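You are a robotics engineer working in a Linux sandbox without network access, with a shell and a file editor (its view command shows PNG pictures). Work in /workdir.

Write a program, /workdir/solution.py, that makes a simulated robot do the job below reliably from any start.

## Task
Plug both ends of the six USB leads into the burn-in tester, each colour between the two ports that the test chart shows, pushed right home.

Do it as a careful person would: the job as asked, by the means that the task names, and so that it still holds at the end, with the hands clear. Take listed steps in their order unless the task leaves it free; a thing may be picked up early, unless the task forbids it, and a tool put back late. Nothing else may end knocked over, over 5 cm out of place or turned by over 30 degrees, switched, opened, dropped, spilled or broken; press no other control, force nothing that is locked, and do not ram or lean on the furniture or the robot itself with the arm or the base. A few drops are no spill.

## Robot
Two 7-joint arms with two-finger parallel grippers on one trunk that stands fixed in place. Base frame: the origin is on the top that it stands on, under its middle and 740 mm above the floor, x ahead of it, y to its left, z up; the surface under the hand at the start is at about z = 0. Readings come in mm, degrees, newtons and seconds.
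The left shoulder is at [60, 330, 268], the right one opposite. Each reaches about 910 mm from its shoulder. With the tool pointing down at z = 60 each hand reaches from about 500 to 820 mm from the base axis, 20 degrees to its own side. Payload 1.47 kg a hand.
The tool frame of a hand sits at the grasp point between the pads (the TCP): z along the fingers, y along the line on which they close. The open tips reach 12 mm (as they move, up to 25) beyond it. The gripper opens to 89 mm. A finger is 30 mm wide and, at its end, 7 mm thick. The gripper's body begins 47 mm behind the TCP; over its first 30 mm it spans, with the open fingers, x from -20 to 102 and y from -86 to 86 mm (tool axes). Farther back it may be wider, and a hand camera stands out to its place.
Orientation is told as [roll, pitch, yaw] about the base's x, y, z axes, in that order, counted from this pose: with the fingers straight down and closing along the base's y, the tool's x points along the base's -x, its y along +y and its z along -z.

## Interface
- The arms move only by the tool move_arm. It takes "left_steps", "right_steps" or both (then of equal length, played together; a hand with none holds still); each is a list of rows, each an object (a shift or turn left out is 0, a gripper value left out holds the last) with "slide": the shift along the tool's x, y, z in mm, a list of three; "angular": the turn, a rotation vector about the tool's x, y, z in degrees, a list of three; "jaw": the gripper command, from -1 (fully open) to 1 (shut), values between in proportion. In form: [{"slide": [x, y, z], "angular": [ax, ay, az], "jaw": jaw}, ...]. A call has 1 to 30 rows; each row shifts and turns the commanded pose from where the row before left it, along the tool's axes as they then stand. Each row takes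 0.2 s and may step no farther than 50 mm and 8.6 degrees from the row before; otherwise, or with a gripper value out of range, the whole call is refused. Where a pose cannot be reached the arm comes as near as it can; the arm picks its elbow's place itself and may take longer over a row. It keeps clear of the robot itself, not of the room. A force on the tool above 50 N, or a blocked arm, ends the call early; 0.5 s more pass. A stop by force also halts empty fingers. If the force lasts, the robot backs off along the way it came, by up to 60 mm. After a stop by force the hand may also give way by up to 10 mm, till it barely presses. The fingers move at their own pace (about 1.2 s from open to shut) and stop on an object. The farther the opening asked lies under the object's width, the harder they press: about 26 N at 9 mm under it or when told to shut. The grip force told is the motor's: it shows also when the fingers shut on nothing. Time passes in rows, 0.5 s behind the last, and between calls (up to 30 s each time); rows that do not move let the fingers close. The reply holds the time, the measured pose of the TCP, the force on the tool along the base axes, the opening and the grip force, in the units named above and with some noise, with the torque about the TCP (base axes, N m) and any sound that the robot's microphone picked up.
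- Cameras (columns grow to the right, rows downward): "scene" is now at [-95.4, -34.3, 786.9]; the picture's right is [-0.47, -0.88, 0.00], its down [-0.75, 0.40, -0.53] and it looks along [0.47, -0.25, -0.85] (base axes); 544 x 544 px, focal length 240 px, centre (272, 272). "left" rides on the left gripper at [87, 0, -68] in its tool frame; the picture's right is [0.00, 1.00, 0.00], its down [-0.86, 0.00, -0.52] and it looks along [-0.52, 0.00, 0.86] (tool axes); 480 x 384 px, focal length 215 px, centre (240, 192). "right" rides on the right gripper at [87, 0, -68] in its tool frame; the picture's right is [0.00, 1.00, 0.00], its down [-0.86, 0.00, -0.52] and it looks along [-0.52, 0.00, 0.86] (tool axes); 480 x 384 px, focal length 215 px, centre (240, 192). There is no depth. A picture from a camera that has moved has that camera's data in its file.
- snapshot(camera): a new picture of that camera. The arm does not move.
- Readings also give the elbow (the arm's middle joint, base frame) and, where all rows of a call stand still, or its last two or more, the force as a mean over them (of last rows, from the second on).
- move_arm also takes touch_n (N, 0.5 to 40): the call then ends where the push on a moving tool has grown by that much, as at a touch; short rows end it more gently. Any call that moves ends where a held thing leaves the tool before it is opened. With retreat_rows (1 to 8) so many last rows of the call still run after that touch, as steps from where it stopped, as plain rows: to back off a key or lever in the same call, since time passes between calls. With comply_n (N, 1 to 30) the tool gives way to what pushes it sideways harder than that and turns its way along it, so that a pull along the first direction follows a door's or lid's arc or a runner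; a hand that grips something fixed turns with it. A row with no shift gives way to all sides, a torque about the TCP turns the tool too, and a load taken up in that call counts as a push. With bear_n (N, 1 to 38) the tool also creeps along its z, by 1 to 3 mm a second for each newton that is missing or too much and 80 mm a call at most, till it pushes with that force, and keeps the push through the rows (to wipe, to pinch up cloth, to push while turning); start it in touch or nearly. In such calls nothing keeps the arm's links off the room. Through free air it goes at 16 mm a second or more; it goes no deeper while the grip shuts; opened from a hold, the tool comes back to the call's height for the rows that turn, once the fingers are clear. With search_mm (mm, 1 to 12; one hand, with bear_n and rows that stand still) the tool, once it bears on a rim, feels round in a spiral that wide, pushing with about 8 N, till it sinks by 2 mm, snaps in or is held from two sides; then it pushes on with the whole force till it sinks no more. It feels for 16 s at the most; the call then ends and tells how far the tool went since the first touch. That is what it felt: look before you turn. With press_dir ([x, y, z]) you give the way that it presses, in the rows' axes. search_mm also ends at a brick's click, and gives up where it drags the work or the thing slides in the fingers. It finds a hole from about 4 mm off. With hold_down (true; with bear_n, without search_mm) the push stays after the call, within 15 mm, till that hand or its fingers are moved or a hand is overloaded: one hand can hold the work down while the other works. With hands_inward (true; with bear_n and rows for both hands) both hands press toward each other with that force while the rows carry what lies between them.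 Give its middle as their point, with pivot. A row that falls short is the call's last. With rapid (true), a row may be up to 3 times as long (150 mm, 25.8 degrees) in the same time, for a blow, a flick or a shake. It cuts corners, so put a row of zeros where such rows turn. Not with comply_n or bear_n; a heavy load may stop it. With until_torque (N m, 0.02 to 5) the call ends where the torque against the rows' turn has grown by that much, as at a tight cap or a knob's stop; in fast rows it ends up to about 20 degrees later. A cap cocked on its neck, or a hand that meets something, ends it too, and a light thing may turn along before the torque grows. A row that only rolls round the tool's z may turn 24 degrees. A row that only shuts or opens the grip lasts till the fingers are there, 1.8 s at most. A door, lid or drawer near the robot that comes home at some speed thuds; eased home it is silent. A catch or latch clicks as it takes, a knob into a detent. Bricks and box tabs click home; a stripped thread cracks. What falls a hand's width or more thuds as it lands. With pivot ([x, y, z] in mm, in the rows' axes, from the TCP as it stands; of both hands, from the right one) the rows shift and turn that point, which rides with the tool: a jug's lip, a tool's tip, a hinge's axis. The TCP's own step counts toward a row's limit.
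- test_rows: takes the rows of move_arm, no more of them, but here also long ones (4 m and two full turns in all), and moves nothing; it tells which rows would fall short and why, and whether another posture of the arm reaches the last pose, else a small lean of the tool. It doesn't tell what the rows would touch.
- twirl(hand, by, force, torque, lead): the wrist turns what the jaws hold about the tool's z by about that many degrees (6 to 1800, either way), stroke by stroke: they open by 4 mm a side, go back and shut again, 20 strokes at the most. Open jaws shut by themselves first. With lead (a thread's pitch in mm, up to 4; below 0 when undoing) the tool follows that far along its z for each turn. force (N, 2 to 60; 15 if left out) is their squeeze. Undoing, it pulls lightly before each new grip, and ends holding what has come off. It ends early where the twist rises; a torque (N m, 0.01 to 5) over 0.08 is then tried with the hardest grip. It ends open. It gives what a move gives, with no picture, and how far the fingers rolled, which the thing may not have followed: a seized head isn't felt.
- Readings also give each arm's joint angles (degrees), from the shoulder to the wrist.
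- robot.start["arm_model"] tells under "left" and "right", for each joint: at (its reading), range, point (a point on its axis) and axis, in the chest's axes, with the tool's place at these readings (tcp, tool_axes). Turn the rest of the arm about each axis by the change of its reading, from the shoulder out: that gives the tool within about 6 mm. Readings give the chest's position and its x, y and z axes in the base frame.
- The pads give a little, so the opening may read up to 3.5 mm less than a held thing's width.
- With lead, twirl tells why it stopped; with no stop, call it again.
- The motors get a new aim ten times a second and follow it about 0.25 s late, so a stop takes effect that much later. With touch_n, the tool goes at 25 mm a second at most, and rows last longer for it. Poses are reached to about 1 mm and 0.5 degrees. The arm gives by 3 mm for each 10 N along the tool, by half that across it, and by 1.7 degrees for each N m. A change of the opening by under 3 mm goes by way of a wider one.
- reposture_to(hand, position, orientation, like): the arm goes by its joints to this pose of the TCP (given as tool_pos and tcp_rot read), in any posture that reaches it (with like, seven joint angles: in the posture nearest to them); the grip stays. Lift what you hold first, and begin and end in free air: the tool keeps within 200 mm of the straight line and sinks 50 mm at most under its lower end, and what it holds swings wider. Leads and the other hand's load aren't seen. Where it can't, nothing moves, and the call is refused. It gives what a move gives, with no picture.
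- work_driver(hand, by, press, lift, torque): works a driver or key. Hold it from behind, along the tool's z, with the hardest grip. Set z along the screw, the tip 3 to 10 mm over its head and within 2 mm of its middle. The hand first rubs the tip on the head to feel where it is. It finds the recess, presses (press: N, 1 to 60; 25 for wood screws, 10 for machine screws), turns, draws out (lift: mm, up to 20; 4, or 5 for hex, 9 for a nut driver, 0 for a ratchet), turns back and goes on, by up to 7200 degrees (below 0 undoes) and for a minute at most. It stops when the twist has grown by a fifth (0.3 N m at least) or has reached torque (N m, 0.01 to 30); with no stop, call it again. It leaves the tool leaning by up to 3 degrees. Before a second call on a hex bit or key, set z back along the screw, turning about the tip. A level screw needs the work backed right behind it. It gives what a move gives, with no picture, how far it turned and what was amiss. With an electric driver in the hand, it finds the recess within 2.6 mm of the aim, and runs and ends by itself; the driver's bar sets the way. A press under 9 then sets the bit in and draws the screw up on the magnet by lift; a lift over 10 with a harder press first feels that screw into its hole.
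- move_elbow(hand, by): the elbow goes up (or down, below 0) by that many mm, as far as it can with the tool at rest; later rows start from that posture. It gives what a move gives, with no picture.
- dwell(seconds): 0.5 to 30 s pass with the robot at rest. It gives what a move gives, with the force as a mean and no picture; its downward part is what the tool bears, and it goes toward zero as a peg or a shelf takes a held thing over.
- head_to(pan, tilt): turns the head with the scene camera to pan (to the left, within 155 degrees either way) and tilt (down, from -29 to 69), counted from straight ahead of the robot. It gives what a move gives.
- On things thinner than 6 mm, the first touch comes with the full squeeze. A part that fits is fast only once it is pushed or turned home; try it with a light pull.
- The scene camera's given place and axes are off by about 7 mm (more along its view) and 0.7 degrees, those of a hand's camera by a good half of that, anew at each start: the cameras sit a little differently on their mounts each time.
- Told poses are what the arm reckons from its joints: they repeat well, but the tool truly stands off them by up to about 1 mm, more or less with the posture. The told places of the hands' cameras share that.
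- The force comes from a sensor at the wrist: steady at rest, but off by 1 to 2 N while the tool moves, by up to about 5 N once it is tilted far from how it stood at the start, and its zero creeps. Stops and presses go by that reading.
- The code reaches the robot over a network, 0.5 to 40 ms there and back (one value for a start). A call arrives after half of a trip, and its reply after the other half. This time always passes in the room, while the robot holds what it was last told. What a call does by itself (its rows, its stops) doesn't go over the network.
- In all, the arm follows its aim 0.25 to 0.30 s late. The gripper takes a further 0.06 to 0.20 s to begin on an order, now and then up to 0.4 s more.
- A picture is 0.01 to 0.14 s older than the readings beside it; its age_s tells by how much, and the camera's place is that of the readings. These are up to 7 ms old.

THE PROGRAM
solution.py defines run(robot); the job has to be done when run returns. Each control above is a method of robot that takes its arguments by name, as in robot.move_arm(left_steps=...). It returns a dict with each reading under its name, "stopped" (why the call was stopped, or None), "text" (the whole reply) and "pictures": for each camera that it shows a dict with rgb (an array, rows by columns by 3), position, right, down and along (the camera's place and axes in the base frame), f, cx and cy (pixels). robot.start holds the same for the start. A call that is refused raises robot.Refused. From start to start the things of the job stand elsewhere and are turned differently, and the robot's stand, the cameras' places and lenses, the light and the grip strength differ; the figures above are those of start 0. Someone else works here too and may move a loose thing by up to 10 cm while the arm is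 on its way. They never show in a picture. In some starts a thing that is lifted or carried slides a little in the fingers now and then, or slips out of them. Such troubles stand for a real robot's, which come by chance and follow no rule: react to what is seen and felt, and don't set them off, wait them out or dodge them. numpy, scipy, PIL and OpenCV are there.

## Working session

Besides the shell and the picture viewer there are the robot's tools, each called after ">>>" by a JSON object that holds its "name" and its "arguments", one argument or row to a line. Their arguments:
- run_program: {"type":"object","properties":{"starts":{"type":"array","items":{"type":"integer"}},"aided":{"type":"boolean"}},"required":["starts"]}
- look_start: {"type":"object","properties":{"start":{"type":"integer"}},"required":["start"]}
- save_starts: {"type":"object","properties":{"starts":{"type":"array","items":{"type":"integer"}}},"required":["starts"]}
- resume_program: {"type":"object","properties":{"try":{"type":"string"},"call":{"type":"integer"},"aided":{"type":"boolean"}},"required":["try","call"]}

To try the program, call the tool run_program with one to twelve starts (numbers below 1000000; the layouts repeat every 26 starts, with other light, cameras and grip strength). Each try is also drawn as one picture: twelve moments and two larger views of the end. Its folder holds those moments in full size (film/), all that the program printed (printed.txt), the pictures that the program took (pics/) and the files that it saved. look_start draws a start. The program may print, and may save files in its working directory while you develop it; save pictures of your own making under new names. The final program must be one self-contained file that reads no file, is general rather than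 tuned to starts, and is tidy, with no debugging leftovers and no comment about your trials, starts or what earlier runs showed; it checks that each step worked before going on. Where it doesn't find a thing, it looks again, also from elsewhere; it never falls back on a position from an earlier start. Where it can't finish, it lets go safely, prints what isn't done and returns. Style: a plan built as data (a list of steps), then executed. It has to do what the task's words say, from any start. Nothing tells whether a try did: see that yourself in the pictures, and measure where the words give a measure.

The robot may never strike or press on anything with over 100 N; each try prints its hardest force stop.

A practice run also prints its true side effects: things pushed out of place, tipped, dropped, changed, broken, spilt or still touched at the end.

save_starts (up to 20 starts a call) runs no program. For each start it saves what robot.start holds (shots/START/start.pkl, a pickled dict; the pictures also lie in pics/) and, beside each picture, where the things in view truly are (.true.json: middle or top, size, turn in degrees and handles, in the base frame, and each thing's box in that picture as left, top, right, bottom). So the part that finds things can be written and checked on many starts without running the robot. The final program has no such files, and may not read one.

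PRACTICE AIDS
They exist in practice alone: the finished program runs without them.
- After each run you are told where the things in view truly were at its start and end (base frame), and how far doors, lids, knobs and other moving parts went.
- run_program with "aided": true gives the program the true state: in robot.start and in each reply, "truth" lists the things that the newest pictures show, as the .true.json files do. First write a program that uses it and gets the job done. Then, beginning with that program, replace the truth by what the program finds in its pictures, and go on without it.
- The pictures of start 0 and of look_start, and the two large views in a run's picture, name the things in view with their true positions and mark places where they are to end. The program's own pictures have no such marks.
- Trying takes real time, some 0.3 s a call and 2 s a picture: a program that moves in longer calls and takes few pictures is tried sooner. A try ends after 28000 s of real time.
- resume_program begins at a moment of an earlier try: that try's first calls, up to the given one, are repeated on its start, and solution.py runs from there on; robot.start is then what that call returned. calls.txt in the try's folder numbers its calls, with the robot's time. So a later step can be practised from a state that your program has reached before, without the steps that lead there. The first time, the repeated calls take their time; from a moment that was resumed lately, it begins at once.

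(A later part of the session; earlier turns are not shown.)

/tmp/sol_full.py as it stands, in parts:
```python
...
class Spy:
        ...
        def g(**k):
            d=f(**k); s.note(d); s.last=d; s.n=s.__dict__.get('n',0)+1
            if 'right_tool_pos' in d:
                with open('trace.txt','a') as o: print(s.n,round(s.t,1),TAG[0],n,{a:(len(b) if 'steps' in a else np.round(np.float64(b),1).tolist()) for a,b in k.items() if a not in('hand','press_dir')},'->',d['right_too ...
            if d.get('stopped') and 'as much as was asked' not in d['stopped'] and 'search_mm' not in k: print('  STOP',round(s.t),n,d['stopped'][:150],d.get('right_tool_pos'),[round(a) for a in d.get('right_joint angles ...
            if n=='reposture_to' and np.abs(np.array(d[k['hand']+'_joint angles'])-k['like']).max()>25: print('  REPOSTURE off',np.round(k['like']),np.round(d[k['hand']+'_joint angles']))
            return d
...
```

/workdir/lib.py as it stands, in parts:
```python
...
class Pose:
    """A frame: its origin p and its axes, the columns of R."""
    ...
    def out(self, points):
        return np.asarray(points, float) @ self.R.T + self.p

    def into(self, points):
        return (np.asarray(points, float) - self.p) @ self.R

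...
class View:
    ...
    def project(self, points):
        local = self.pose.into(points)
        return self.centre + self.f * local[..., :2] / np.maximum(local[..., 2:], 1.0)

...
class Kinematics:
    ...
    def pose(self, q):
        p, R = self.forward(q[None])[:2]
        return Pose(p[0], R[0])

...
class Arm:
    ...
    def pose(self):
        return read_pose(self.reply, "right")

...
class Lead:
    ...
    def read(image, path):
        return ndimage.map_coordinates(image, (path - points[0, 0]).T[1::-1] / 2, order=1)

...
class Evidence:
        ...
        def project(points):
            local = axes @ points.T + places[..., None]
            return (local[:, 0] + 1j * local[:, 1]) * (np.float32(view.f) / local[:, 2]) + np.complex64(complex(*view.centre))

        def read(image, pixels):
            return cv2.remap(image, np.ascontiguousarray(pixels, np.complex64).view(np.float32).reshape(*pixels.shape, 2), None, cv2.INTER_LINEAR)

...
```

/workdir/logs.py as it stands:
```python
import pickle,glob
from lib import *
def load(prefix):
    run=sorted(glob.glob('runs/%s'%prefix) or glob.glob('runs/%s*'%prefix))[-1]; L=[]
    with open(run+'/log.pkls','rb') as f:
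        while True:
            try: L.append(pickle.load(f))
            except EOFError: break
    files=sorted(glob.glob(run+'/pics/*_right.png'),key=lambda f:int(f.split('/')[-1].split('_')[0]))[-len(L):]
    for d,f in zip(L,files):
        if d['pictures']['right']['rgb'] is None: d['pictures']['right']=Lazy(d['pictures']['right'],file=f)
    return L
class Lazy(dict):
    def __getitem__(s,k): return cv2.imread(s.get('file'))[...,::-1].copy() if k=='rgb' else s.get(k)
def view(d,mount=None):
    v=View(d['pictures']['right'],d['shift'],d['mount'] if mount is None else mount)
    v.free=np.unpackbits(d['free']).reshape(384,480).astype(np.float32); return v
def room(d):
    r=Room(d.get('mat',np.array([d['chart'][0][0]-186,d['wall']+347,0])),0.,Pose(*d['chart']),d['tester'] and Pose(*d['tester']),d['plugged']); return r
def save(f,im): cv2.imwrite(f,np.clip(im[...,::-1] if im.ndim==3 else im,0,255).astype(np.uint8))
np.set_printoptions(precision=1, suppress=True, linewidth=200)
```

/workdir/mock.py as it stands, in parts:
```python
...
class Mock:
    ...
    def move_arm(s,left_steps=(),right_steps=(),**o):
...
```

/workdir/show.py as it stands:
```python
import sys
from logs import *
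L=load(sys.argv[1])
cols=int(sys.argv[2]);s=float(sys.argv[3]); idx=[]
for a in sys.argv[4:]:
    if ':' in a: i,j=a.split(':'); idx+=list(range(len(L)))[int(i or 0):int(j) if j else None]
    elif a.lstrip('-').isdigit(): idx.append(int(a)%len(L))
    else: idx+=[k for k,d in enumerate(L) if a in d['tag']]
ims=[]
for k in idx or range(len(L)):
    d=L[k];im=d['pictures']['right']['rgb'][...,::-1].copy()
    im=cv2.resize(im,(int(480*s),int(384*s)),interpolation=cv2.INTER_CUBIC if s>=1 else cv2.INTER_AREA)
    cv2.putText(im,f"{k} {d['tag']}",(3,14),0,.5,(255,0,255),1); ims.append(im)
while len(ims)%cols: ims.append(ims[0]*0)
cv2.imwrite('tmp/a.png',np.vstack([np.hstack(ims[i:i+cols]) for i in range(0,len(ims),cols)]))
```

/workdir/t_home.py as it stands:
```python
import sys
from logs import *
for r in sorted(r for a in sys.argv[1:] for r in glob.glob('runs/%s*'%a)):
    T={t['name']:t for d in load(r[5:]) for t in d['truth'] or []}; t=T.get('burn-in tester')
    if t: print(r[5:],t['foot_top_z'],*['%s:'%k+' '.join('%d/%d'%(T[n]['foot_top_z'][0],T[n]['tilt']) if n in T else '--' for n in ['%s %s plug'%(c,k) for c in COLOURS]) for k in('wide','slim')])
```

View /workdir/tmp/a.png

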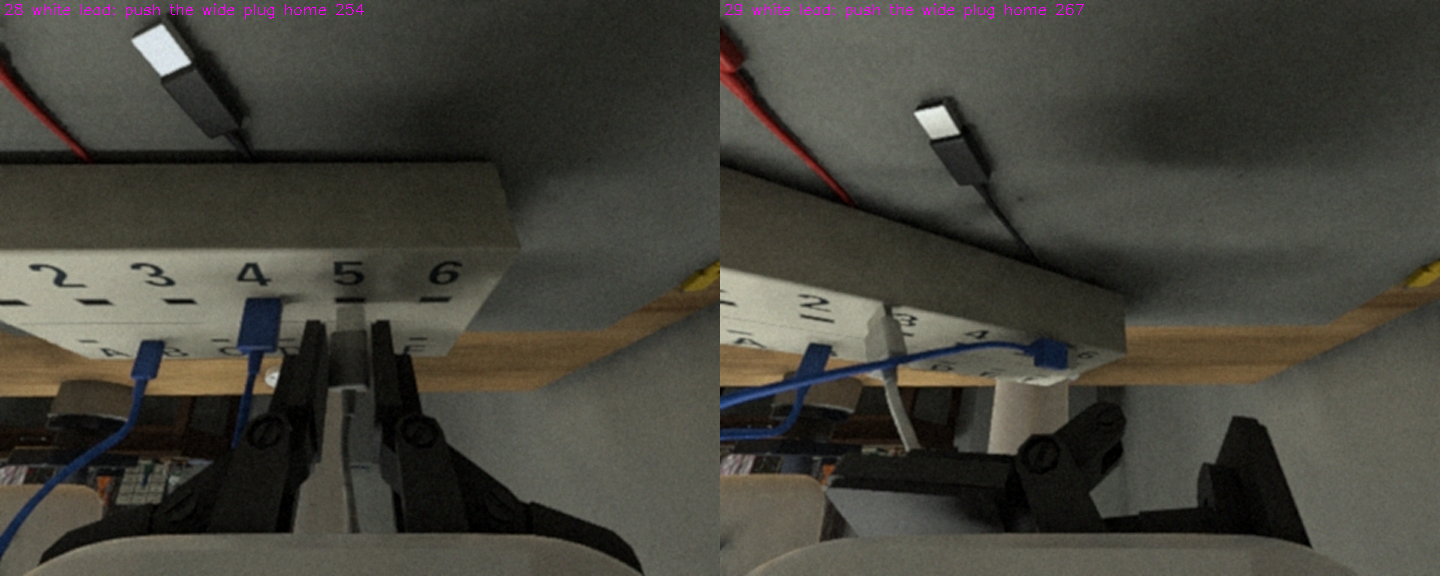

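```bash
cd /workdir && cp solution.py tmp/full_solution.py && cat > solution.py <<'E'
import numpy as np
from scipy.spatial.transform import Rotation
def run(robot):
    s=robot.start
    P=lambda d:print(d['time_s'],d['right_tool_pos'],d['right_tcp_rot'],d['right_wrist_force'],d['right_width'],d.get('heard'),d['stopped'])
    P(s)
    R=Rotation.from_euler('xyz',s['right_tcp_rot'],degrees=True).as_matrix()@np.diag([-1.,1,-1])
    P(robot.move_arm(right_steps=[{}]*3,bear_n=12,search_mm=5,press_dir=(np.array([0,0,-1.])@R).tolist()))
E
cat runs/042_start171/printed.txt | uniq -c -w 40 | cut -c1-200 | head -40; cat runs/042_start171/notes.txt | cut -c1-150 | head -90
```

```text
      1   REPOSTURE off [ 39.  -0.  21. 164.  50. -61. 137.] [ 11.   0.  49. 164.  50. -62. 136.]
      1   REPOSTURE off [ 101.  -62.  -44.  106.  -20.   74. -118.] [  70.  -39.  -41.  107.   14.   72. -144.]
      3 yellow lead: push the wide plug home: the wide plug does not go in 324
      1 green lead: push the wide plug home: the wide plug does not go in 572
      1   STOP 1122 move_arm stopped in row 8 (left hand): the arm was blocked (hand on something outside); the commanded pose is now the measured one [296.4, -484.5, 43.9] [-29, -4, -2, 156, -5, 41, 
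      1 red lead: bring the slim plug within reach: the arm fell short of its way 730
      2 white lead: pick it up: the slim plug is not where it was 1055
      1 check the ports: a black plug is not in its port 1368
     22 black lead: unplug it: the arm has no room for it 1378
      1 Not done: the black lead is not plugged in at both ends.
black drag 2.9 [ 164. -440.   26.] [ 0.  0. -1.] [  80. -120.    0.] -> [ 180. -519.    4.] call 91
black lying 0.41 0.3 [ 2.9 -2.7  2.4] t87 [-0. -0.  1.]
black hang 0.62 [-2.5 -1.3  0.3] t1 [-1. -6. -1.] 17
black take 0 30
black held [-2.8 -0.1 -0.6] t1
black wide 0.9 10.1 ['snap'] [-0.7  0. ]
black again 8.7 10.2 [-6.9  1.3 22.1]
black held [1.7 0.7 0.3] t2
black slim -4.6 3.1 ['snap'] [-1.  -1.8]
yellow drag 12.5 [  16. -540.   26.] [ 0.  0. -1.] [ 40. -60.   0.] -> [  52. -599.    4.] call 242
yellow lying 0.5 0.3 [-0.4 -2.8  2.5] t90 [0. 0. 1.]
yellow hang 0.47 [-3.4 -1.7  1. ] t1 [-0. -5.  4.] 18
yellow take 0 30
yellow held [-3.6  0.3 -0.1] t0
yellow wide 1.0 10.7 [''] [-0.9 -0. ]
yellow held [-4.  -0.5 -0.6] t2
yellow wide 2.3 10.4 [''] [-0.4 -1.2]
yellow hang 0.5 [-3.5 -1.9  0.9] t3 [ 8.  1. -7.] 23
yellow take 0 30
yellow held [-3.3 -0.1 -0.2] t2
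yellow wide 0.9 10.9 [''] [-0.8 -2.6]
yellow held [-3.6 -0.3 -0.5] t2
yellow wide 0.7 10.0 [''] [-1.1 -0.1]
yellow hang 0.49 [-3.  -2.4  0.8] t4 [  5.  -4. -10.] 23
yellow take 0 30
yellow held [-2.9 -0.6  0.1] t3
yellow wide 0.6 9.7 [''] [-1.3 -0.5]
yellow held [-3.6 -0.3 -0. ] t3
yellow wide 1.6 9.9 [''] [-1.1 -1.5]
blue lying 0.59 0.32 [-1.  -1.2  2.5] t90 [-0.  0.  1.]
blue hang 0.52 [-2.6 -2.2  0.4] t1 [-4. -6.  1.] 17
blue take 0 30
blue held [-2.8  0.1 -0.1] t3
blue wide 0.4 10.0 ['snap'] [-1.4 -0.8]
blue again 9.5 10.2 [-5.2  0.  23.3]
blue held [0.7 0.7 2.8] t1
blue slim -2.8 4.1 ['snap'] [ 1.5 -1.5]
green lying 0.38 0.18 [0.8 4.  2.6] t90 [-0.  0.  1.]
green hang 0.56 [-3.1 -2.3  0.6] t2 [ 1. -4.  4.] 18
green take 0 30
green held [-3.6 -0.7 -0. ] t1
green wide 0.2 9.5 [''] [-0.8 -2.2]
green held [-3.8 -1.   0.5] t4
green wide 0.9 9.8 [''] [-0.9 -2.2]
green hang 0.56 [-3.2 -2.5  0.2] t3 [-0. -5. -4.] 17
green take 0 30
green held [-3.4 -0.6 -0.4] t1
green wide 3.7 10.5 ['snap'] [-0.8  0.1]
green again 9.7 10.6 [-5.8 -1.  23.6]
green held [-0.2 -0.6  2.6] t1
green slim -2.5 5.0 ['snap'] [ 1.9 -1. ]
slide [  16. -134.   -2.] [ True False] (20, 4, -15)
  [ 3. -6.] [-0.  2.] [-2.  2.] [-18.  16.] 1.7  
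  [ 0. -0.] [7. 1.] [13.  5.] [-24.  14.] 4.0  
  [20. 21.] [9. 2.] [-0.  8.] [ 0. -6.] 5.3  stopped in row 8 (left hand): the arm was blocked (hand on s
  [ 3. -5.] [0. 1.] [0. 2.] [-15.  18.] 1.2  
  [2. 1.] [12. -1.] [8. 4.] [-27.  12.] 3.1  
  [29. 27.] [19. -2.] [10.  9.] [-23.  10.] 3.0  
  [55. 54.] [17. -2.] [ 8. 11.] [-24.  11.] 2.9  
  [81. 79.] [18. -1.] [8. 9.] [-23.   9.] 2.9  
  [107. 106.] [18. -1.] [ 8. 10.] [-24.  10.] 2.9  
  [115. 114.] [18. -1.] [7. 5.] [-26.   9.] 2.9  
  [114. 114.] [5. 0.] [1. 4.] [-33.   8.] 2.8  
slid [ 2.4 -1.   3.7] 2
red drag 3.1 [ 193. -265.   26.] [ 0.  0. -1.] [100. 120.   0.] -> [ 230. -146.    4.] call 783
red lying 0.46 0.26 [2.1 1.5 3.5] t90 [-0.  0.  1.]
red hang 0.5 [-2.9 -2.   0.9] t1 [  0. -12.  -0.] 41
red take 0 30
red held [-3.2 -0.1  0.7] t1
red wide 0.3 10.2 ['snap'] [-0.8 -1.4]
red again 8.2 9.9 [-5.9 -0.9 22.9]
red held [1.6 0.3 0.8] t2
red slim -3.3 3.4 ['snap'] [1.7 0. ]
slide [27. 15. -0.] [False False] (20, 4, 0)
  [ 2. -1.] [0. 1.] [-2. 11.] [-20.  22.] 1.6  
  [-1. -2.] [0. 1.] [2. 7.] [-21.  25.] 2.1  
  [-10. -10.] [1. 1.] [3. 3.] [-20.  23.] 2.2  
  [-10. -10.] [1. 1.] [0. 1.] [-24.  23.] 2.2  
slid [ 1.4 -1.5  3.4] 2
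white drag 12.7 [ 132. -176.   28.] [ 0.   0.1 -1. ] [100.  20.   0.] -> [ 229. -152.    4.] call 1014
white lying 0.31 0.19 [-0.9  2.9  1.9] t90 [-0.  0.  1.]
white lying 0.31 0.19 None [-0.  0.  1.]
white lying 0.32 0.21 [-1.3  3.   1.6] t90 [-0.  0.  1.]
white lying 0.32 0.21 None [-0.  0.  1.]
white lying 0.36 0.22 [0.7 0.1 2.5] t90 [-0.  0.  1.]
refused it found no way there; nothing moved [ -66.  -18.   24.  128.  -99.  -13. -107.] [-55. -24.  24. 123. -62.  14. -91.] [ 535. -577.  389.] [ 54
refused it found no way there; nothing moved [ -66.  -18.   24.  128.  -99.  -13. -107.] [-59. -22.  24. 125. -75.   5. -97.] [ 535. -577.  389.] [ 55
white hang 0.36 [-3.3 -0.6  1.7] t2 [ 1. -5.  3.] 7
white take 0 30
white held [-3.   0.4  1.2] t2
```

>>> {"name": "resume_program", "arguments": {
  "try": "042_start156",
  "call": 156
}}

```text
start 156: the program ran to its end; ended at 260 s after 1 calls; force stops 0; side effects: lt white a is still touched; lt white c is still touched; lt white lead is still touched; picture: runs/043_start156/film.png
truly, at the start (base frame, mm): red usb lead middle [333.0, -276.0, 2.0]; red wide plug middle [476.0, -279.0, 4.0], turned -91.0 degrees; yellow usb lead middle [441.0, -594.0, 2.0]; yellow wide plug middle [578.0, -554.0, 4.0], turned -74.0 degrees; yellow slim plug middle [307.0, -633.0, 4.0], turned -74.0 degrees; green usb lead middle [303.0, -37.0, 2.0]; green wide plug middle [431.0, -99.0, 4.0], turned -116.0 degrees; blue usb lead middle [310.0, -527.0, 2.0]; blue wide plug middle [443.0, -478.0, 4.0], turned -70.0 degrees; white usb lead middle [319.0, -139.0, 2.0]; white wide plug middle [460.0, -161.0, 4.0], turned -99.0 degrees; black usb lead middle [309.0, -385.0, 2.0]; black wide plug middle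 [443.0, -339.0, 5.0], turned -71.0 degrees; plug-in lamp holder middle [445.0, -1.0, 39.0], turned -90.0 degrees; heat guard middle [375.0, -1.0, 24.0], turned -90.0 degrees; small round bulb middle [515.0, -1.0, 44.0], turned -90.0 degrees
truly, at the end (base frame, mm): red usb lead middle [333.0, -276.0, 2.0]; red wide plug middle [476.0, -279.0, 4.0], turned -91.0 degrees; yellow wide plug middle [578.0, -554.0, 4.0], turned -74.0 degrees; yellow slim plug middle [307.0, -633.0, 4.0], turned -74.0 degrees; green usb lead middle [303.0, -37.0, 2.0]; green wide plug middle [431.0, -99.0, 4.0], turned -116.0 degrees; blue usb lead middle [367.0, -306.0, 129.0]; blue wide plug middle [374.0, -352.0, 58.0], turned -91.0 degrees; blue slim plug middle [326.0, -275.0, 59.0], turned -91.0 degrees; white usb lead middle [378.0, -379.0, 197.0]; white wide plug middle [375.0, -390.0, 62.0], turned -90.0 degrees; black usb lead middle [308.0, -385.0, 2.0]; black wide plug middle [443.0, -339.0, 5.0], turned -71.0 degrees; burn-in tester middle [350.0, -333.0, 26.0], turned -90.0 degrees; test chart middle [663.0, -288.0, 133.0], turned -91.0 degrees; heat guard middle [375.0, -1.0, 24.0], turned -90.0 degrees
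257.0 [394.3, -391.5, 93.8] [-0.2, -30.0, -180.0] [0.0, 0.5, 0.8] 17.2 None stopped in row 5 (right hand): the force on the tool changed by as much as was asked; the commanded pose now lies on the row's line, as far along as the tool got
259.8 [395.6, -391.2, 86.1] [-0.5, -31.3, 179.7] [-0.2, 0.3, 1.7] 16.0 None stopped in row 3 (right hand): it sank and bears again, or is held from two sides; the commanded pose is now the measured one
```

```bash
cd /workdir && cp tmp/full_solution.py solution.py && cat src/p4_tester.py src/p7_survey.py
```

```text
# ---------------------------------------------------------------- seeing the tester, the chart and the bench

# The strokes of the tester's labels, about each label's middle.
GLYPHS = {
    "1": ([(-4.5, 4.8), (0.3, 7.3), (0.3, -7)], [(-4.2, -7.1), (4.8, -7.1)]),
    "2": ([(-4.2, 4.7), (-2.7, 7), (0, 7.6), (3, 6.8), (4, 4.2), (2.7, 1.2), (-3, -3.5), (-4.7, -7), (4.7, -7)],),
    "3": ([(-4.2, 5), (-2.5, 7.2), (0, 7.6), (3, 6.8), (3.8, 4.2), (2.5, 1.5), (-0.8, 0.4), (2.8, -0.7), (4.2, -3.5),
           (3, -6.5), (0, -7.3), (-3, -6.6), (-4.5, -4.3)],),
    "4": ([(2.5, -7), (2.5, 7.3), (1.6, 7.3), (-5.3, -3.5), (5.5, -3.5)],),
    "5": ([(4, 7.4), (-3.6, 7.4), (-4.1, 0.8), (0.5, 1.8), (3.5, 0.5), (4.5, -2.5), (3.3, -6.2), (0, -7.3), (-3, -6.6), (-4.3, -4.6)],),
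    "6": ([(3.8, 5.5), (2.5, 7.2), (0, 7.6), (-3, 6), (-4.3, 1), (-4, -4), (-2.3, -6.7), (0, -7.3), (3, -6.2), (4.2, -2.8),
           (3.2, 0.5), (0.3, 1.6), (-3.8, -0.8)],),
    "A": ([(-5.8, -7), (-0.1, 7.3), (1.2, 7.3), (6.8, -7)], [(-3.5, -2.7), (4.5, -2.7)]),
    "B": ([(-5.2, 0.3), (3, 0.3), (5.3, 2), (5.7, 4.5), (4.5, 6.7), (2, 7.5), (-5.2, 7.5), (-5.2, -7.1), (3, -7.1), (5.7, -6),
           (6.6, -3.4), (5.6, -0.8), (3, 0.3)],),
    "C": ([(6.3, 4.8), (4.2, 7), (0.7, 7.7), (-3, 6.7), (-5.5, 3.8), (-6.2, 0), (-5.5, -3.6), (-3, -6.4), (0.7, -7.3),
           (4.3, -6.5), (6.6, -4)],),
    "D": ([(-5.5, 7.4), (-5.5, -7.1), (0.5, -7.1), (3.8, -6), (5.9, -3.3), (6.5, 0.2), (5.9, 3.6), (3.8, 6.3), (0.5, 7.4), (-5.5, 7.4)],),
    "E": ([(5.5, 7.4), (-5, 7.4), (-5, -7.1), (6, -7.1)], [(-5, 0.3), (4.8, 0.3)]),
    "F": ([(5.2, 7.4), (-4.5, 7.4), (-4.5, -7)], [(-4.5, -0.6), (4.9, -0.6)]),
}
LABEL_ROW = 45.0


def face_grid(scale, margin=0.0):
    """Points of the tester's top, `scale` to the mm."""
    half = TESTER_SIZE[:2] / 2 + margin
    return grid(np.arange(-half[0], half[0] + 1e-6, 1 / scale), np.arange(-half[1], half[1] + 1e-6, 1 / scale))


def draw_face(scale, blur):
    """The ink on the tester's top, on `face_grid(scale)`."""
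    fine = 8
    ink = np.zeros((int(TESTER_SIZE[1]) * fine + 1, int(TESTER_SIZE[0]) * fine + 1), np.uint8)

    def pixels(points):
        return np.round((np.array(points) + TESTER_SIZE[:2] / 2) * fine).astype(np.int32)

    for kind in (WIDE, SLIM):
        half = np.array(kind.shell[1:]) / 2 + 0.6
        for u, label in zip(PORT_COLUMNS, kind.labels):
            strokes = [pixels(np.array(stroke) + (u, np.sign(kind.row) * LABEL_ROW)) for stroke in GLYPHS[label]]
            cv2.polylines(ink, strokes, False, 255, int(3.1 * fine))
            cv2.rectangle(ink, pixels((u, kind.row) - half).tolist(), pixels((u, kind.row) + half).tolist(), 255, -1)
    every = int(round(fine / scale))
    return np.ascontiguousarray(cv2.GaussianBlur(ink.astype(np.float32) / 255, (0, 0), blur * fine)[::every, ::every])


COARSE_FACE, FINE_FACE = draw_face(0.5, 2.0), draw_face(2, 0.6)


def inkiness(rgb, size):
    """0 on a plain ground and toward 1 on dark marks narrower than `size` pixels."""
    light = rgb.max(2)
    ground = cv2.morphologyEx(cv2.blur(light, (3, 3)), cv2.MORPH_CLOSE, np.ones((size, size), np.uint8))
    return np.clip(1 - (light + 8) / (ground + 8), 0, 1)


def peak(scores):
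    """The best score and its column and row, to a fraction of a pixel."""
    _, best, _, (c, r) = cv2.minMaxLoc(scores)
    place = np.array([c, r], float)
    if 0 < c < scores.shape[1] - 1 and 0 < r < scores.shape[0] - 1:
        for axis, (a, b) in enumerate(((scores[r, c - 1], scores[r, c + 1]), (scores[r - 1, c], scores[r + 1, c]))):
            place[axis] += 0.5 * (b - a) / max(2 * best - a - b, 1e-6)
    return best, place


def search_tester(view, centre, reach, headings):
    """The tester's rough pose within reach of a place, and how well it matches (0 to 1)."""
    span = np.arange(-reach - 130, reach + 130.1, 2.0)
    points = grid(span + centre[0], span + centre[1], TESTER_SIZE[2])
    ink = cv2.GaussianBlur(inkiness(view.sample(points), 7) * cv2.erode(view.sample(points, view.free), np.ones((5, 5))), (0, 0), 0.8)
    middle, found = (len(span) - 1) / 2, []
    for angle in headings:
        turned = cv2.warpAffine(ink, cv2.getRotationMatrix2D((middle, middle), float(angle), 1), ink.shape)
        turned[::7, ::7] += 0.05    # keeps blank stretches from matching by chance
        score, place = peak(cv2.matchTemplate(turned, COARSE_FACE, cv2.TM_CCOEFF_NORMED))
        offset = turn(Z, angle) @ np.r_[(place - middle) * 2 + TESTER_SIZE[:2] / 2, 0]
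        found.append((Pose(offset + (centre[0], centre[1], TESTER_SIZE[2]), turn(Z, angle)), score))
    return max(found, key=lambda pair: pair[1])


def match_marks(view, tester, reach):
    """Labels and ports found within reach of where they should be: their places on the tester and their pixels."""
    scale, margin = 2, 12
    points = tester.out(face_grid(scale, margin))
    ink, shown = inkiness(view.sample(points), 19), view.shows(points)
    places, pixels = [], []
    for u in PORT_COLUMNS:
        for v, half_u, half_v in ((LABEL_ROW, 11, 11), (-LABEL_ROW, 11, 11), (WIDE.row, 10, 6), (SLIM.row, 9, 5)):
            c, r = int((u - half_u + 120) * scale), int((v - half_v + 60) * scale)
            w, h, spare = 2 * half_u * scale + 1, 2 * half_v * scale + 1, reach * scale
            c1, r1 = c + margin * scale, r + margin * scale
            if not shown[r1:r1 + h, c1:c1 + w].all():
                continue
            window = ink[r1 - spare:r1 + h + spare, c1 - spare:c1 + w + spare]
            score, place = peak(cv2.matchTemplate(window, FINE_FACE[r:r + h, c:c + w], cv2.TM_CCOEFF_NORMED))
            if score > (0.78 if half_v > 10 else 0.88) and np.abs(place - spare).max() < spare and window.max() > 0.3:
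                places.append((u, v, 0.0))
                pixels.append(view.project(tester.out(np.r_[(u, v) + (place - spare) / scale, 0])))
    return np.reshape(places, (-1, 3)), np.reshape(pixels, (-1, 2))


def fit_tester(views, tester, mount=None):
    """Refines the tester's pose on its marks, and the camera's mount with it if one is given.

    Gives the pose, the mount and the number of marks that agree.
    """
    free_mount, agree = mount is not None, 0
    for reach in (8, 3):
        marks = [match_marks(view, tester, reach) for view in views]
        if sum(len(places) for places, _ in marks) < 4:
            return tester, mount, 0

        def misses(x):
            pose = tester.nudged(x[:6])
            if free_mount:
                for view in views:
                    view.pose = view.told.nudged(x[6:])
            return np.concatenate([view.project(pose.out(places)) - pixels for view, (places, pixels) in zip(views, marks)])

        def residuals(x):
            pose = tester.nudged(x[:6])
            upright = np.r_[(pose.p[2] - TESTER_SIZE[2] - 0.3) / 0.8, pose.R[:2, 2] / 0.006]
            return np.r_[misses(x).ravel() / 0.3, upright, x[6:] / np.repeat([4.0, 0.5], 3)[:len(x) - 6]]

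        x = least_squares(residuals, np.r_[np.zeros(6), mount if free_mount else []], loss="soft_l1", f_scale=1.5).x
        agree = int((norm(misses(x)) < 1.2).sum())
        tester, mount = tester.nudged(x[:6]), x[6:] if free_mount else None
    return tester, mount, agree


# ---------------------------------------------------------------- getting to know the workplace

class Bench:
    """The workplace as the right hand's camera finds it."""

    def __init__(self, robot):
        self.robot = robot
        self.mat = find_mat([View(picture) for picture in robot.start["pictures"].values()])
        self.room = Room(self.mat, floor=60.0, chart=chart_pose(self.mat + 180 * X))
        self.arm = Arm(robot, self.room)
        self.left = LeftHand(self.arm)
        self.tint = None        # of the right hand's camera
        self.columns = None     # of the ports, by colour and kind of plug
        self.home = None        # where the tester belongs
        self.loose = list(COLOURS)
        self.leads = {}         # how the loose leads were last seen to lie
        self.stirred = set(COLOURS)    # those that may have moved since
        self.decoys = {colour: [(self.arm.model.base, 70), (np.zeros(3), 50)] for colour in COLOURS}

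    def photograph(self, choices):
        """Takes pictures from the first of some series of poses that the arm has room for."""
        for poses in choices:
            try:
                self.arm.go(poses[0], (poses, replace(self.room, shy=True)))
            except (NoWay, FellShort):
                continue
            views = [self.arm.look()]
            for pose in poses[1:]:
                self.arm.move(pose, mm=48, settle=2)
                views.append(self.arm.look())
            return views
        raise NoWay("no room for the camera")

    def read_chart(self):
        for aside in (0, 60, -60):
            middle = self.room.chart.out((0, 170, 0))
            view, = self.photograph([sight(middle, 300, 0, slant, aside)] for slant in (35, 20, 5))
            chart, score = find_chart(view, self.mat + 190 * X)
            self.columns = read_chart(view, chart) if score > 0.3 else None
            if self.columns:
                self.room.chart = chart
                return
        raise Trouble("the chart cannot be read")

    def find_tester(self):
        self.arm.grip(0)
        self.arm.shift(max(0, 390 - self.arm.aim.p[2]) * Z)
        for place in (self.mat, self.mat + 120 * Y, self.mat - 120 * Y):
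            view, = self.photograph([sight(place, 400, 0, slant)] for slant in (-10, -25))
            tester, score = search_tester(view, place, 170, range(-150, -29, 3))
            if score > 0.4:
                self.room.tester, self.room.floor = tester, 0.0
                return
        raise Trouble("the tester is not to be seen")

    def calibrate(self):
        """Finds how the camera sits on the hand, from the tester's marks seen from several sides."""
        views = []
        for distance, facing, slant, aside in ((200, 0, -30, 0), (170, 0, 15, 0), (160, 50, -5, 40), (190, 90, -20, 0),
                                               (160, -50, -5, -40), (190, -90, -20, 0), (260, 0, -10, 0)):
            try:
                views += self.photograph([[sight(self.room.tester.p, distance, facing, slant, aside)]])
            except NoWay:
                continue
        tester = self.room.tester
        for _ in range(2):
            tester, self.arm.mount, agree = fit_tester(views, tester, self.arm.mount)
        if agree < 40:
            raise Trouble("the tester's marks are not clear")
        mat = find_mat(views)
        if norm(mat - self.mat) < 40:
            self.mat = self.room.mat = mat
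        self.room.tester, self.home, self.tint = tester, tester, camera_tint(views, self.mat)

    def evidence(self, view, colour):
        view.bench = bench_pixels(view, self.room)
        return Evidence(view, likeness(view, colour, self.tint, 40))

    def survey_leads(self):
        views = []
        for offset in ((200, 170), (30, 170), (-150, 170), (-150, -170), (30, -170), (200, -170)):
            try:
                views += self.photograph([sight(self.mat + (*offset, 0), 320, 0, slant, aside)] for slant in (0, -15, -30, -40) for aside in (0, -60))
            except NoWay:
                continue
        if len(views) < 3:
            raise NoWay("no room for the camera")
        self.track_tester(views, 2.5)
        for view in views:
            view.bench = bench_pixels(view, self.room)
        self.leads, self.stirred = find_leads(views, self.loose, self.tint, self.room, self.leads, self.decoys), set()

    def lead(self, colour):
        """A loose lead as it lies now."""
        if colour in self.stirred or colour not in self.leads:
            self.survey_leads()
        if colour not in self.leads:
            raise Trouble("the lead is not to be seen")
        return self.leads[colour]

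    def other_discs(self, colour):
        return np.concatenate([[(0, 999, 0, 0)]] + [lead.discs() for other, lead in self.leads.items() if other != colour])

    def locate_slim(self, colour):
        """The pose of a loose lead's slim plug, from a close look."""
        lead = self.lead(colour)
        near = lead.path[0]
        evidence = [self.evidence(view, colour) for view in self.views_of(near, 170, (12, 30), 3)]
        self.track_tester([item.view for item in evidence], 8)
        for reach in (30, 90):
            span = np.arange(-reach, reach + 1, 2.0)
            points = np.stack([grid(span + near[0], span + near[1], z) for z in np.arange(2, 30, 2.0)])
            plug, merit = find_lying_plug(evidence, SLIM, np.r_[plug_places(evidence, points, 3), [near]])
            other = find_lying_plug(evidence, WIDE, plug.out([-11 * X]))[1]
            NOTE(colour, 'lying', round(merit, 2), round(other, 2), ERR(colour, SLIM, plug), plug.R[2])
            if other > max(0.4, merit + 0.03):
                self.leads[colour] = Lead(lead.path[::-1], lead.shown[::-1])
                raise Trouble("the slim plug is at the other end")
            if merit > (0.33 if norm(plug.out(-11 * X) - near) < 8 else 0.4):
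                return plug
        self.decoys[colour].append((near, 20))
        raise Trouble("the slim plug is not where it was")

    def locate_hanging(self, colour, views, expected):
        if colour != "white":
            return find_hanging_plug([self.evidence(view, colour) for view in views], expected)
        return find_hanging_plug([Evidence(view, paleness(view, self.tint), 0.1) for view in views], expected)

    def track_tester(self, views, tolerance):
        """Checks in pictures that the tester stands where it did, and follows it if not. Tells whether it has moved."""
        known = self.room.tester
        tester, _, agree = fit_tester(views, known)
        if agree < 6:
            nearest = min(views, key=lambda view: norm(view.pose.p - known.p))
            rough, _ = search_tester(nearest, known.p, 110, heading(known.R[:, 0]) + np.arange(-30, 31, 3))
            tester, _, agree = fit_tester(views, rough)
        moved = agree >= 6 and norm(tester.out([(-95, 0, 0), (95, 0, 0)]) - known.out([(-95, 0, 0), (95, 0, 0)])).max() > tolerance
        self.room.tester = tester if moved else known
        if self.room.tester.gap(known)[0] > 40:    # someone else has given it a new place
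            self.home = self.home.shifted(tester.p - known.p)
        return moved

    def check_tester(self):
        """Measures anew where the tester stands."""
        for reach in (20, 170):
            known, views = self.room.tester, []
            for facings in ((0, 20, -20), (50, 80, 30), (-50, -80, -30)):
                try:
                    views += self.photograph([sight(known.p, far, facing, slant)] for far in (220, 300, 360) for facing in facings for slant in (-15, -30))
                except NoWay:
                    continue
            for view in views:
                rough, _ = search_tester(view, known.p, reach, heading(known.R[:, 0]) + np.arange(-30, 31, 3))
                tester, _, agree = fit_tester(views, rough)
                if agree >= 14:
                    self.room.tester = tester
                    return views
            self.find_tester()
        raise Trouble("the tester's marks are not clear")

    def views_of(self, target, distance, slants, count, height=FREE_HEIGHT):
        """Pictures of a place from several directions, at these angles from the vertical."""
        arm, shy, outward = self.arm, replace(self.room, shy=True), heading(target - self.arm.model.base)
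        choices, views, taken = [], [], []
        for slant, side in product(slants, range(0, 360, 30)):
            direction = turn(Z, outward + side) @ turn(Y, slant) @ Z
            if self.room.distance(target + np.outer(np.arange(20, distance, 10), direction)).min() < 5:
                continue
            for far, facing, lean in product((1, 1.3, 1.6), (0, -35, 35, -70, 70), (0, -15, 15, -30)):
                axes = hand_axes(outward + facing, lean)
                right, down, along = -direction @ axes @ CAMERA_AXES
                pose = Pose(target + far * distance * direction - axes @ CAMERA_PLACE, axes)
                if abs(right) < 0.7 * along and -0.6 * along < down < 0.4 * abs(right) - 0.12 * along and shy.takes_hand(pose, arm.opening):
                    choices.append((pose, direction, 40 * far + abs(facing) / 10))

        def merit(choice):
            pose, direction, cost = choice
            return min([50] + [60 * norm(direction - other) for other in taken]) - cost - np.dot(arm.aim.gap(pose), (0.02, 0.1))

        while choices and len(views) < count:
            choices.sort(key=merit, reverse=True)
            chosen = next((choice for choice in choices[:100] if arm.grade(([choice[0]], shy)) >= 5), None)
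            if not chosen and len(views) >= 2:
                break
            try:
                if chosen:
                    arm.move(chosen[0], mm=48, settle=2)
                else:
                    chosen = choices[0]
                    arm.go(chosen[0], height=height, least=3)
            except (NoWay, FellShort):
                choices = [choice for choice in choices if norm(choice[0].p - chosen[0].p) > 25]
                continue
            views.append(arm.look())
            taken.append(chosen[1])
            choices = [choice for choice in choices if norm(choice[1] - chosen[1]) > 0.25]
        if len(views) < 2:
            raise NoWay("no room for the camera")
        return views
```

```bash
cd /workdir && export OMP_NUM_THREADS=1 && cat > t_bias.py <<'E'
import glob,re,sys,pickle,numpy as np
np.set_printoptions(precision=1, suppress=True, linewidth=200)
for f in sorted(f for a in sys.argv[1:] for f in glob.glob('runs/%s*/notes.txt'%a)):
    T=open(f).read(); g=lambda p:np.median([list(map(float,m.split())) for m in re.findall(p,T)] or [[np.nan]],0)
    o=open(f[:-9]+'log.pkls','rb')
    for _ in range(14): d=pickle.load(o)
    tt=[t for t in d['truth'] or [] if 'tester' in t['name']]
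    print(f[5:17],'ly',g(r'lying \S+ \S+ \[(.*?)\]')[-1],'hang',g(r'hang \S+ \[(.*?)\]'),'heldW',g(r'held \[(.*?)\].*\n\w+ wide'),'wide',g(r' wide (\S+ \S+)'),'slim',g(r' slim (\S+ \S+)'),'mount',d['mount'],'Tz %.1f'%d['tester'][0][2],tt and tt[0]['centre'][2]+25,'fail',len(re.findall(r"wide .*\[''\]",T)))
E
python t_bias.py 036 042
```

```text
036_start132 ly 2.2 hang [-1.8  0.2  0. ] heldW [-2.2  0.1 -0.1] wide [ 1.4 12.1] slim [-1.4  5.7] mount [-2.2 -2.2 10.8 -0.   0.4  0.5] Tz 48.8 [] fail 0
036_start135 ly 1.8 hang [-1.5  0.3 -0.5] heldW [-1.4 -0.5 -0.4] wide [ 3.2 11.6] slim [0.4 7.1] mount [ 1.1 -0.5  0.4  0.1 -0.3  0.1] Tz 49.7 [] fail 0
036_start138 ly 1.5499999999999998 hang [-1.8 -0.3  0.4] heldW [-1.6  0.2  0.5] wide [ 3.4 11.9] slim [-1.2  6.1] mount [0.  1.3 2.8 0.2 0.1 0.3] Tz 49.7 [] fail 0
036_start144 ly 1.9 hang [-1.2  0.7 -0.2] heldW [-1.6 -0.2 -0.8] wide [ 2.1 12.8] slim [-0.2  6.8] mount [ 2.2 -1.5  7.6  0.1  0.2 -0.1] Tz 50.3 [] fail 3
036_start145 ly 1.4 hang [-0.9 -0.8 -0.3] heldW [-0.7 -0.5 -0.6] wide [ 2.2 11.7] slim [-0.   6.3] mount [-2.7  0.3  6.4  0.2 -0.5 -0.2] Tz 50.6 [] fail 0
036_start148 ly 0.5 hang [-1.3  2.2  0.3] heldW [-0.9  0.3  0.1] wide [ 1.6 12. ] slim [1.5 8. ] mount [  2.3   2.2 -10.5  -0.1   0.4  -0.4] Tz 50.4 [] fail 0
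036_start149 ly 1.95 hang [-2.1 -0.6  1. ] heldW [-2.1 -0.3  1.1] wide [ 3.4 12.2] slim [0.7 6.7] mount [ 2.5  1.9  0.8  0.1 -0.8 -0.1] Tz 49.6 [] fail 0
036_start151 ly 0.7 hang [-1.2  0.1  0.1] heldW [-1.3 -0.4 -0.2] wide [ 2.3 11.8] slim [0.7 6.9] mount [-4.4 -0.9 -7.2  0.5 -0.2  0.2] Tz 49.5 [] fail 2
036_start152 ly 0.5 hang [-0.4  0.  -0.2] heldW [-0.4  0.1 -0.3] wide [ 3.7 11.6] slim [1.4 7. ] mount [-2.1  0.8  5.1  0.3  0.2 -0.1] Tz 50.0 [] fail 0
036_start153 ly 1.65 hang [-2.2  0.1 -0.6] heldW [-1.9 -0.5 -0.1] wide [ 2.5 11.6] slim [-0.2  6.3] mount [-0.9 -2.3 -5.4  0.2  0.   0.1] Tz 48.7 [] fail 0
036_start154 ly 1.35 hang [-1.2  0.2 -0. ] heldW [-1.6  0.1 -0.4] wide [ 3.6 12.2] slim [-0.6  5.7] mount [-0.8  5.3 -1.1  0.1 -0.2  0.6] Tz 49.3 [] fail 0
036_start155 ly 0.3 hang [-0.4  0.9  0.5] heldW [0.  0.  0.1] wide [ 1.5 11.5] slim [1.5 8.8] mount [ -1.5   3.5 -11.3  -0.2   0.3  -0.1] Tz 50.5 [] fail 0
042_start156 ly 1.5 hang [-1.4  0.7 -0.2] heldW [-1.1  0.8 -1.4] wide [  2.  -71.8] slim [0.8 6.9] mount [ 5.2  2.  -1.6  0.1 -0.1 -0.1] Tz 50.4 51.0 fail 0
042_start159 ly 2.4 hang [-2.8  0.2 -0.4] heldW [-2.6  0.1  0.2] wide [ 3.6 12.2] slim [-0.6  5.8] mount [-0.6  0.4  7.4 -0.   0.1 -0.3] Tz 49.0 [] fail 0
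042_start160 ly 2.0 hang [-1.4 -0.5 -0.2] heldW [-1.5 -0.6 -0.6] wide [ 2.7 11.8] slim [-0.2  6.2] mount [-0.9 -2.4 -8.4 -0.6  0.1  0.1] Tz 50.5 [] fail 0
042_start161 ly 1.2000000000000002 hang [-0.9 -0.2 -0.5] heldW [-1.1 -0.1 -0.4] wide [ 2.7 11.6] slim [-1.  6.] mount [ 0.6 -3.8 -1.  -0.1 -0.3  0.1] Tz 50.0 [] fail 2
042_start169 ly 1.7999999999999998 hang [-2.   0.1 -0.2] heldW [-2.2 -0.4 -0.4] wide [ 3.7 12.6] slim [-0.1  6.3] mount [-0.9 -1.1  2.4 -0.3 -0.  -0.4] Tz 49.7 [] fail 0
042_start170 ly -0.85 hang [ 1.  -0.3  1.4] heldW [ 0.9 -0.2  2. ] wide [ 2.  12.4] slim [ 3.6 10.2] mount [ -0.8  -2.9 -13.   -0.2   0.1  -0. ] Tz 53.2 [] fail 0
042_start171 ly 2.5 hang [-3.  -2.   0.7] heldW [-3.3 -0.2 -0.1] wide [ 0.8 10. ] slim [-2.8  4.5] mount [-2.3 -5.6 -3.8 -0.4 -0.1  0.7] Tz 47.6 51.0 fail 8
042_start172 ly 2.3499999999999996 hang [-2.5 -0.6 -0.3] heldW [-2.2  0.  -1.6] wide [ 2.6 12.1] slim [-1.7  5. ] mount [-4.1  1.3 -5.4  0.1  0.2 -0.4] Tz 49.2 [] fail 0
042_start174 ly 1.55 hang [-1.2 -0.9  0.1] heldW [-1.6 -0.5 -0.8] wide [ 2.1 11.6] slim [-1.   6.2] mount [-2.6 -1.6  0.3  0.1  0.7 -0.1] Tz 49.8 [] fail 0
042_start175 ly 1.7000000000000002 hang [-1.6 -0.3  0.1] heldW [-1.5 -0.2 -1. ] wide [0.7 8.8] slim [0.1 6.5] mount [-1.5  0.2 -3.8 -0.1  0.3  0.1] Tz 50.5 [] fail 5
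042_start178 ly 1.7 hang [-1.4  0.6  0.2] heldW [-1.4  0.1  0.6] wide [ 2.6 11.9] slim [-0.1  5.9] mount [-3.1 -2.8 -0.5 -0.1  0.3  0. ] Tz 49.0 50.0 fail 0
042_start181 ly 0.5 hang [-0.3 -0.7  0.1] heldW [-0.7  0.   0.2] wide [ 0.9 11. ] slim [0.6 7.1] mount [-1.3 -0.3 -2.6  0.1  0.   0.2] Tz 50.2 [] fail 0
```

```bash
cd /workdir && export OMP_NUM_THREADS=1 && tail -12 runs/042_start171/notes.txt | cut -c1-200; python t_home.py 042; python show.py 042_start171 3 1.0 'check the ports'
```

```text
yellow slim -1.3 5.8 ['snap'] [ 1.4 -0.8]
slide [-33. 121.  -0.] [False False] (20, 4, -15)
  [ 2. -2.] [2. 1.] [-4.  5.] [-24.  20.] 1.4  
  [-7. -8.] [0. 0.] [4. 8.] [-19.  27.] 1.9  
  [-32. -33.] [2. 1.] [3. 5.] [-17.  28.] 1.7  
  [-57. -58.] [2. 1.] [-0.  5.] [-15.  30.] 1.2  
  [-83. -84.] [3. 2.] [ 2. -2.] [-13.  30.] 1.2  
  [-109. -109.] [2. 2.] [-2.  2.] [-15.  32.] 1.0  
  [-124. -125.] [3. 2.] [1. 0.] [-15.  31.] 1.3  
  [-125. -125.] [3. 2.] [-2. -4.] [-16.  29.] 1.1  
slid [-0.1  2.6  0.6] 1
empty [(np.float64(95.0), np.float64(24.0)), (np.float64(95.0), np.float64(24.0)), (np.float64(95.0), np.float64(24.0))]
042_start156 [1.0, 52.0] wide:0/90 0/90 0/90 -2/79 209/7 0/90 slim:0/90 0/90 0/90 45/2 0/90 0/90
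042_start159 [0.0, 50.0] wide:39/0 39/0 39/0 39/0 39/0 39/0 slim:43/0 43/2 43/2 43/2 43/2 43/1
042_start160 [0.0, 50.0] wide:39/0 39/1 39/1 39/1 39/1 43/28 slim:43/1 43/2 43/1 43/2 43/3 43/1
042_start161 [0.0, 50.0] wide:39/0 39/1 39/0 39/1 39/1 39/2 slim:43/1 43/2 43/2 43/2 43/1 0/90
042_start169 [0.0, 50.0] wide:39/1 39/1 39/1 39/1 39/1 39/1 slim:43/1 43/2 43/2 43/3 43/2 43/2
042_start170 [0.0, 50.0] wide:39/0 39/1 39/1 39/1 39/1 39/2 slim:43/3 43/2 43/1 43/1 45/2 43/2
042_start171 [0.0, 50.0] wide:39/0 39/2 40/2 40/1 40/2 48/80 slim:43/1 43/1 43/2 43/2 43/3 43/2
042_start172 [0.0, 50.0] wide:39/2 39/1 39/0 39/1 39/1 0/90 slim:43/0 43/2 43/3 43/2 43/2 0/90
042_start175 [0.0, 52.0] wide:40/3 41/3 41/2 41/2 42/3 0/90 slim:47/1 46/1 48/1 47/3 49/1 0/90
042_start178 [0.0, 50.0] wide:39/0 39/1 39/0 39/0 39/0 39/1 slim:43/0 43/1 43/2 43/2 43/1 43/1
042_start181 [0.0, 50.0] wide:39/0 39/1 39/1 39/1 39/1 39/0 slim:43/1 43/2 43/0 43/2 43/1 --
```

View /workdir/tmp/a.png

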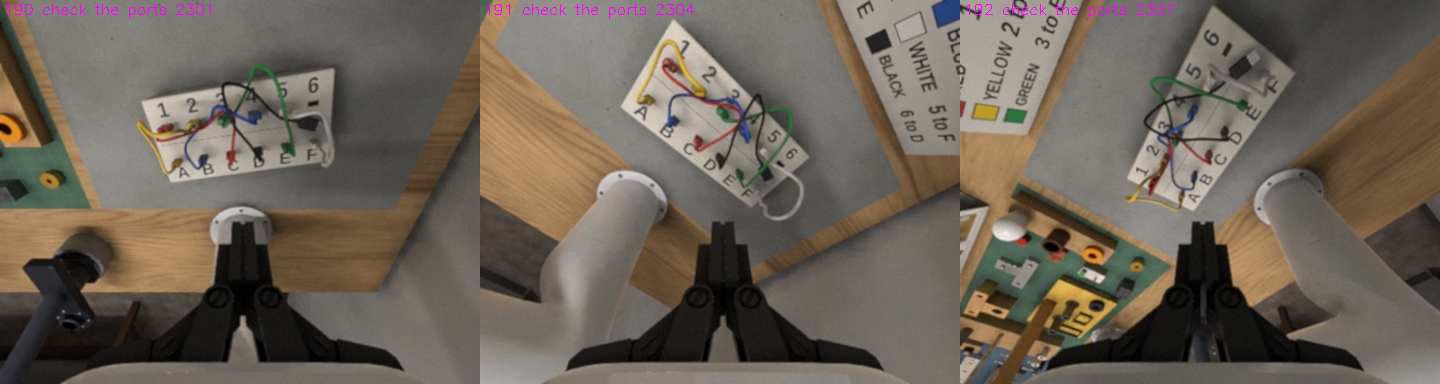

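```bash
cd /workdir && export OMP_NUM_THREADS=1 && grep -H " pop" runs/0{34,35,36,42}*/trace.txt | cut -c1-260; cat > ends.py <<'E'
import sys
from logs import *
ims=[]
for run in sorted(r for a in sys.argv[1:] for r in glob.glob('runs/%s*'%a)):
    L=load(run[5:]); 
    for d in L[-3:-1]:
        v=view(d); p=Pose(*d['tester']).out((0,0,15)); r=int(140*v.f/max(v.pose.into(p)[2],60))
        im=cv2.resize(cv2.getRectSubPix(v.rgb,(2*r,2*r),tuple(v.project(p))),(330,330),interpolation=cv2.INTER_CUBIC); im=(im*210/np.percentile(im,97)).clip(0,255).astype(np.uint8)
        cv2.putText(im,run[5:],(3,14),0,.5,(255,0,255),1); ims.append(im)
cols=6
while len(ims)%cols: ims.append(ims[0]*0)
save('tmp/a.png',np.vstack([np.hstack(ims[i:i+cols]) for i in range(0,len(ims),cols)]))
E
python ends.py 042_start160 042_start161 042_start170 042_start172 042_start181 042_start175
```

```text
runs/034_start117/trace.txt:473 817.5 red lead: get the tester out of the way move_arm {'left_steps': 29, 'right_steps': 29, 'bear_n': 26.0, 'hands_inward': 1.0} -> [374.3, -456.5, 52.2] [-4.8, -15.0, -166.3] q [-16, 5, -4, 142, -5, 48, -29] F [-0.6, 0.1, 0.5]
runs/034_start117/trace.txt:479 829.3 red lead: get the tester out of the way move_arm {'left_steps': 30} -> [381.0, -487.9, 51.5] [-4.8, -15.0, -166.3] q [-18, 8, -6, 138, -6, 49, -32] F [-0.4, 0.2, 0.5] w 0.0 L [238.9, -65.5, 392.0] [-0.7, -0.2, 0.6] 0.0 [73
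runs/034_start117/trace.txt:650 1130.9 red lead: get the tester out of the way move_arm {'left_steps': 2, 'right_steps': 2} -> [386.7, -482.0, 57.1] [-3.9, -15.1, -175.0] q [-37, 8, 14, 137, -7, 50, -22] F [-0.5, 0.7, 0.8] w 0.0 L [376.5, -308.1, 74.6] [-1.1, 
runs/034_start117/trace.txt:700 1219.9 red lead: get the tester out of the way move_arm {'left_steps': 12, 'right_steps': 12, 'bear_n': 26.0, 'hands_inward': 1.0} -> [374.2, -450.4, 42.2] [-3.3, -15.0, -175.4] q [-36, 6, 16, 143, -7, 46, -18] F [-0.4, -26.6, -
runs/036_start144/trace.txt:235 386.5 yellow lead: unplug it move_arm {'right_steps': 11} -> [410.8, -291.8, 106.3] [-0.2, -30.1, 167.8] q [-8, 11, 10, 124, 6, 74, 12] F [0.5, 0.0, -0.5] w 16.1 pop  
runs/042_start156/trace.txt:157 258.3 white lead: push the wide plug home move_arm {'right_steps': 3, 'bear_n': 12.0, 'search_mm': 5.0} -> [337.5, -324.5, 91.1] [-20.7, -33.2, -178.8] q [34, 9, -45, 136, 20, 76, -19] F [30.05, -6.49, 115.81] w 0.0 pop stopped 
runs/042_start160/trace.txt:942 1606.7 put the tester back move_arm {'left_steps': 12, 'right_steps': 12, 'bear_n': 22.0, 'hands_inward': 1.0} -> [353.7, -664.4, 42.1] [-2.8, -14.8, -178.3] q [-42, 21, -3, 122, -10, 50, -39] F [4.4, -21.3, -5.5] w 0.0 L [343.3
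runs/042_start171/trace.txt:667 1132.7 red lead: get the tester out of the way move_arm {'left_steps': 12, 'right_steps': 12, 'bear_n': 20.0, 'hands_inward': 1.0} -> [294.1, -483.3, 41.2] [-3.6, -12.4, -172.0] q [-28, -5, -2, 157, -8, 40, -32] F [-1.6, -26.2, 
```

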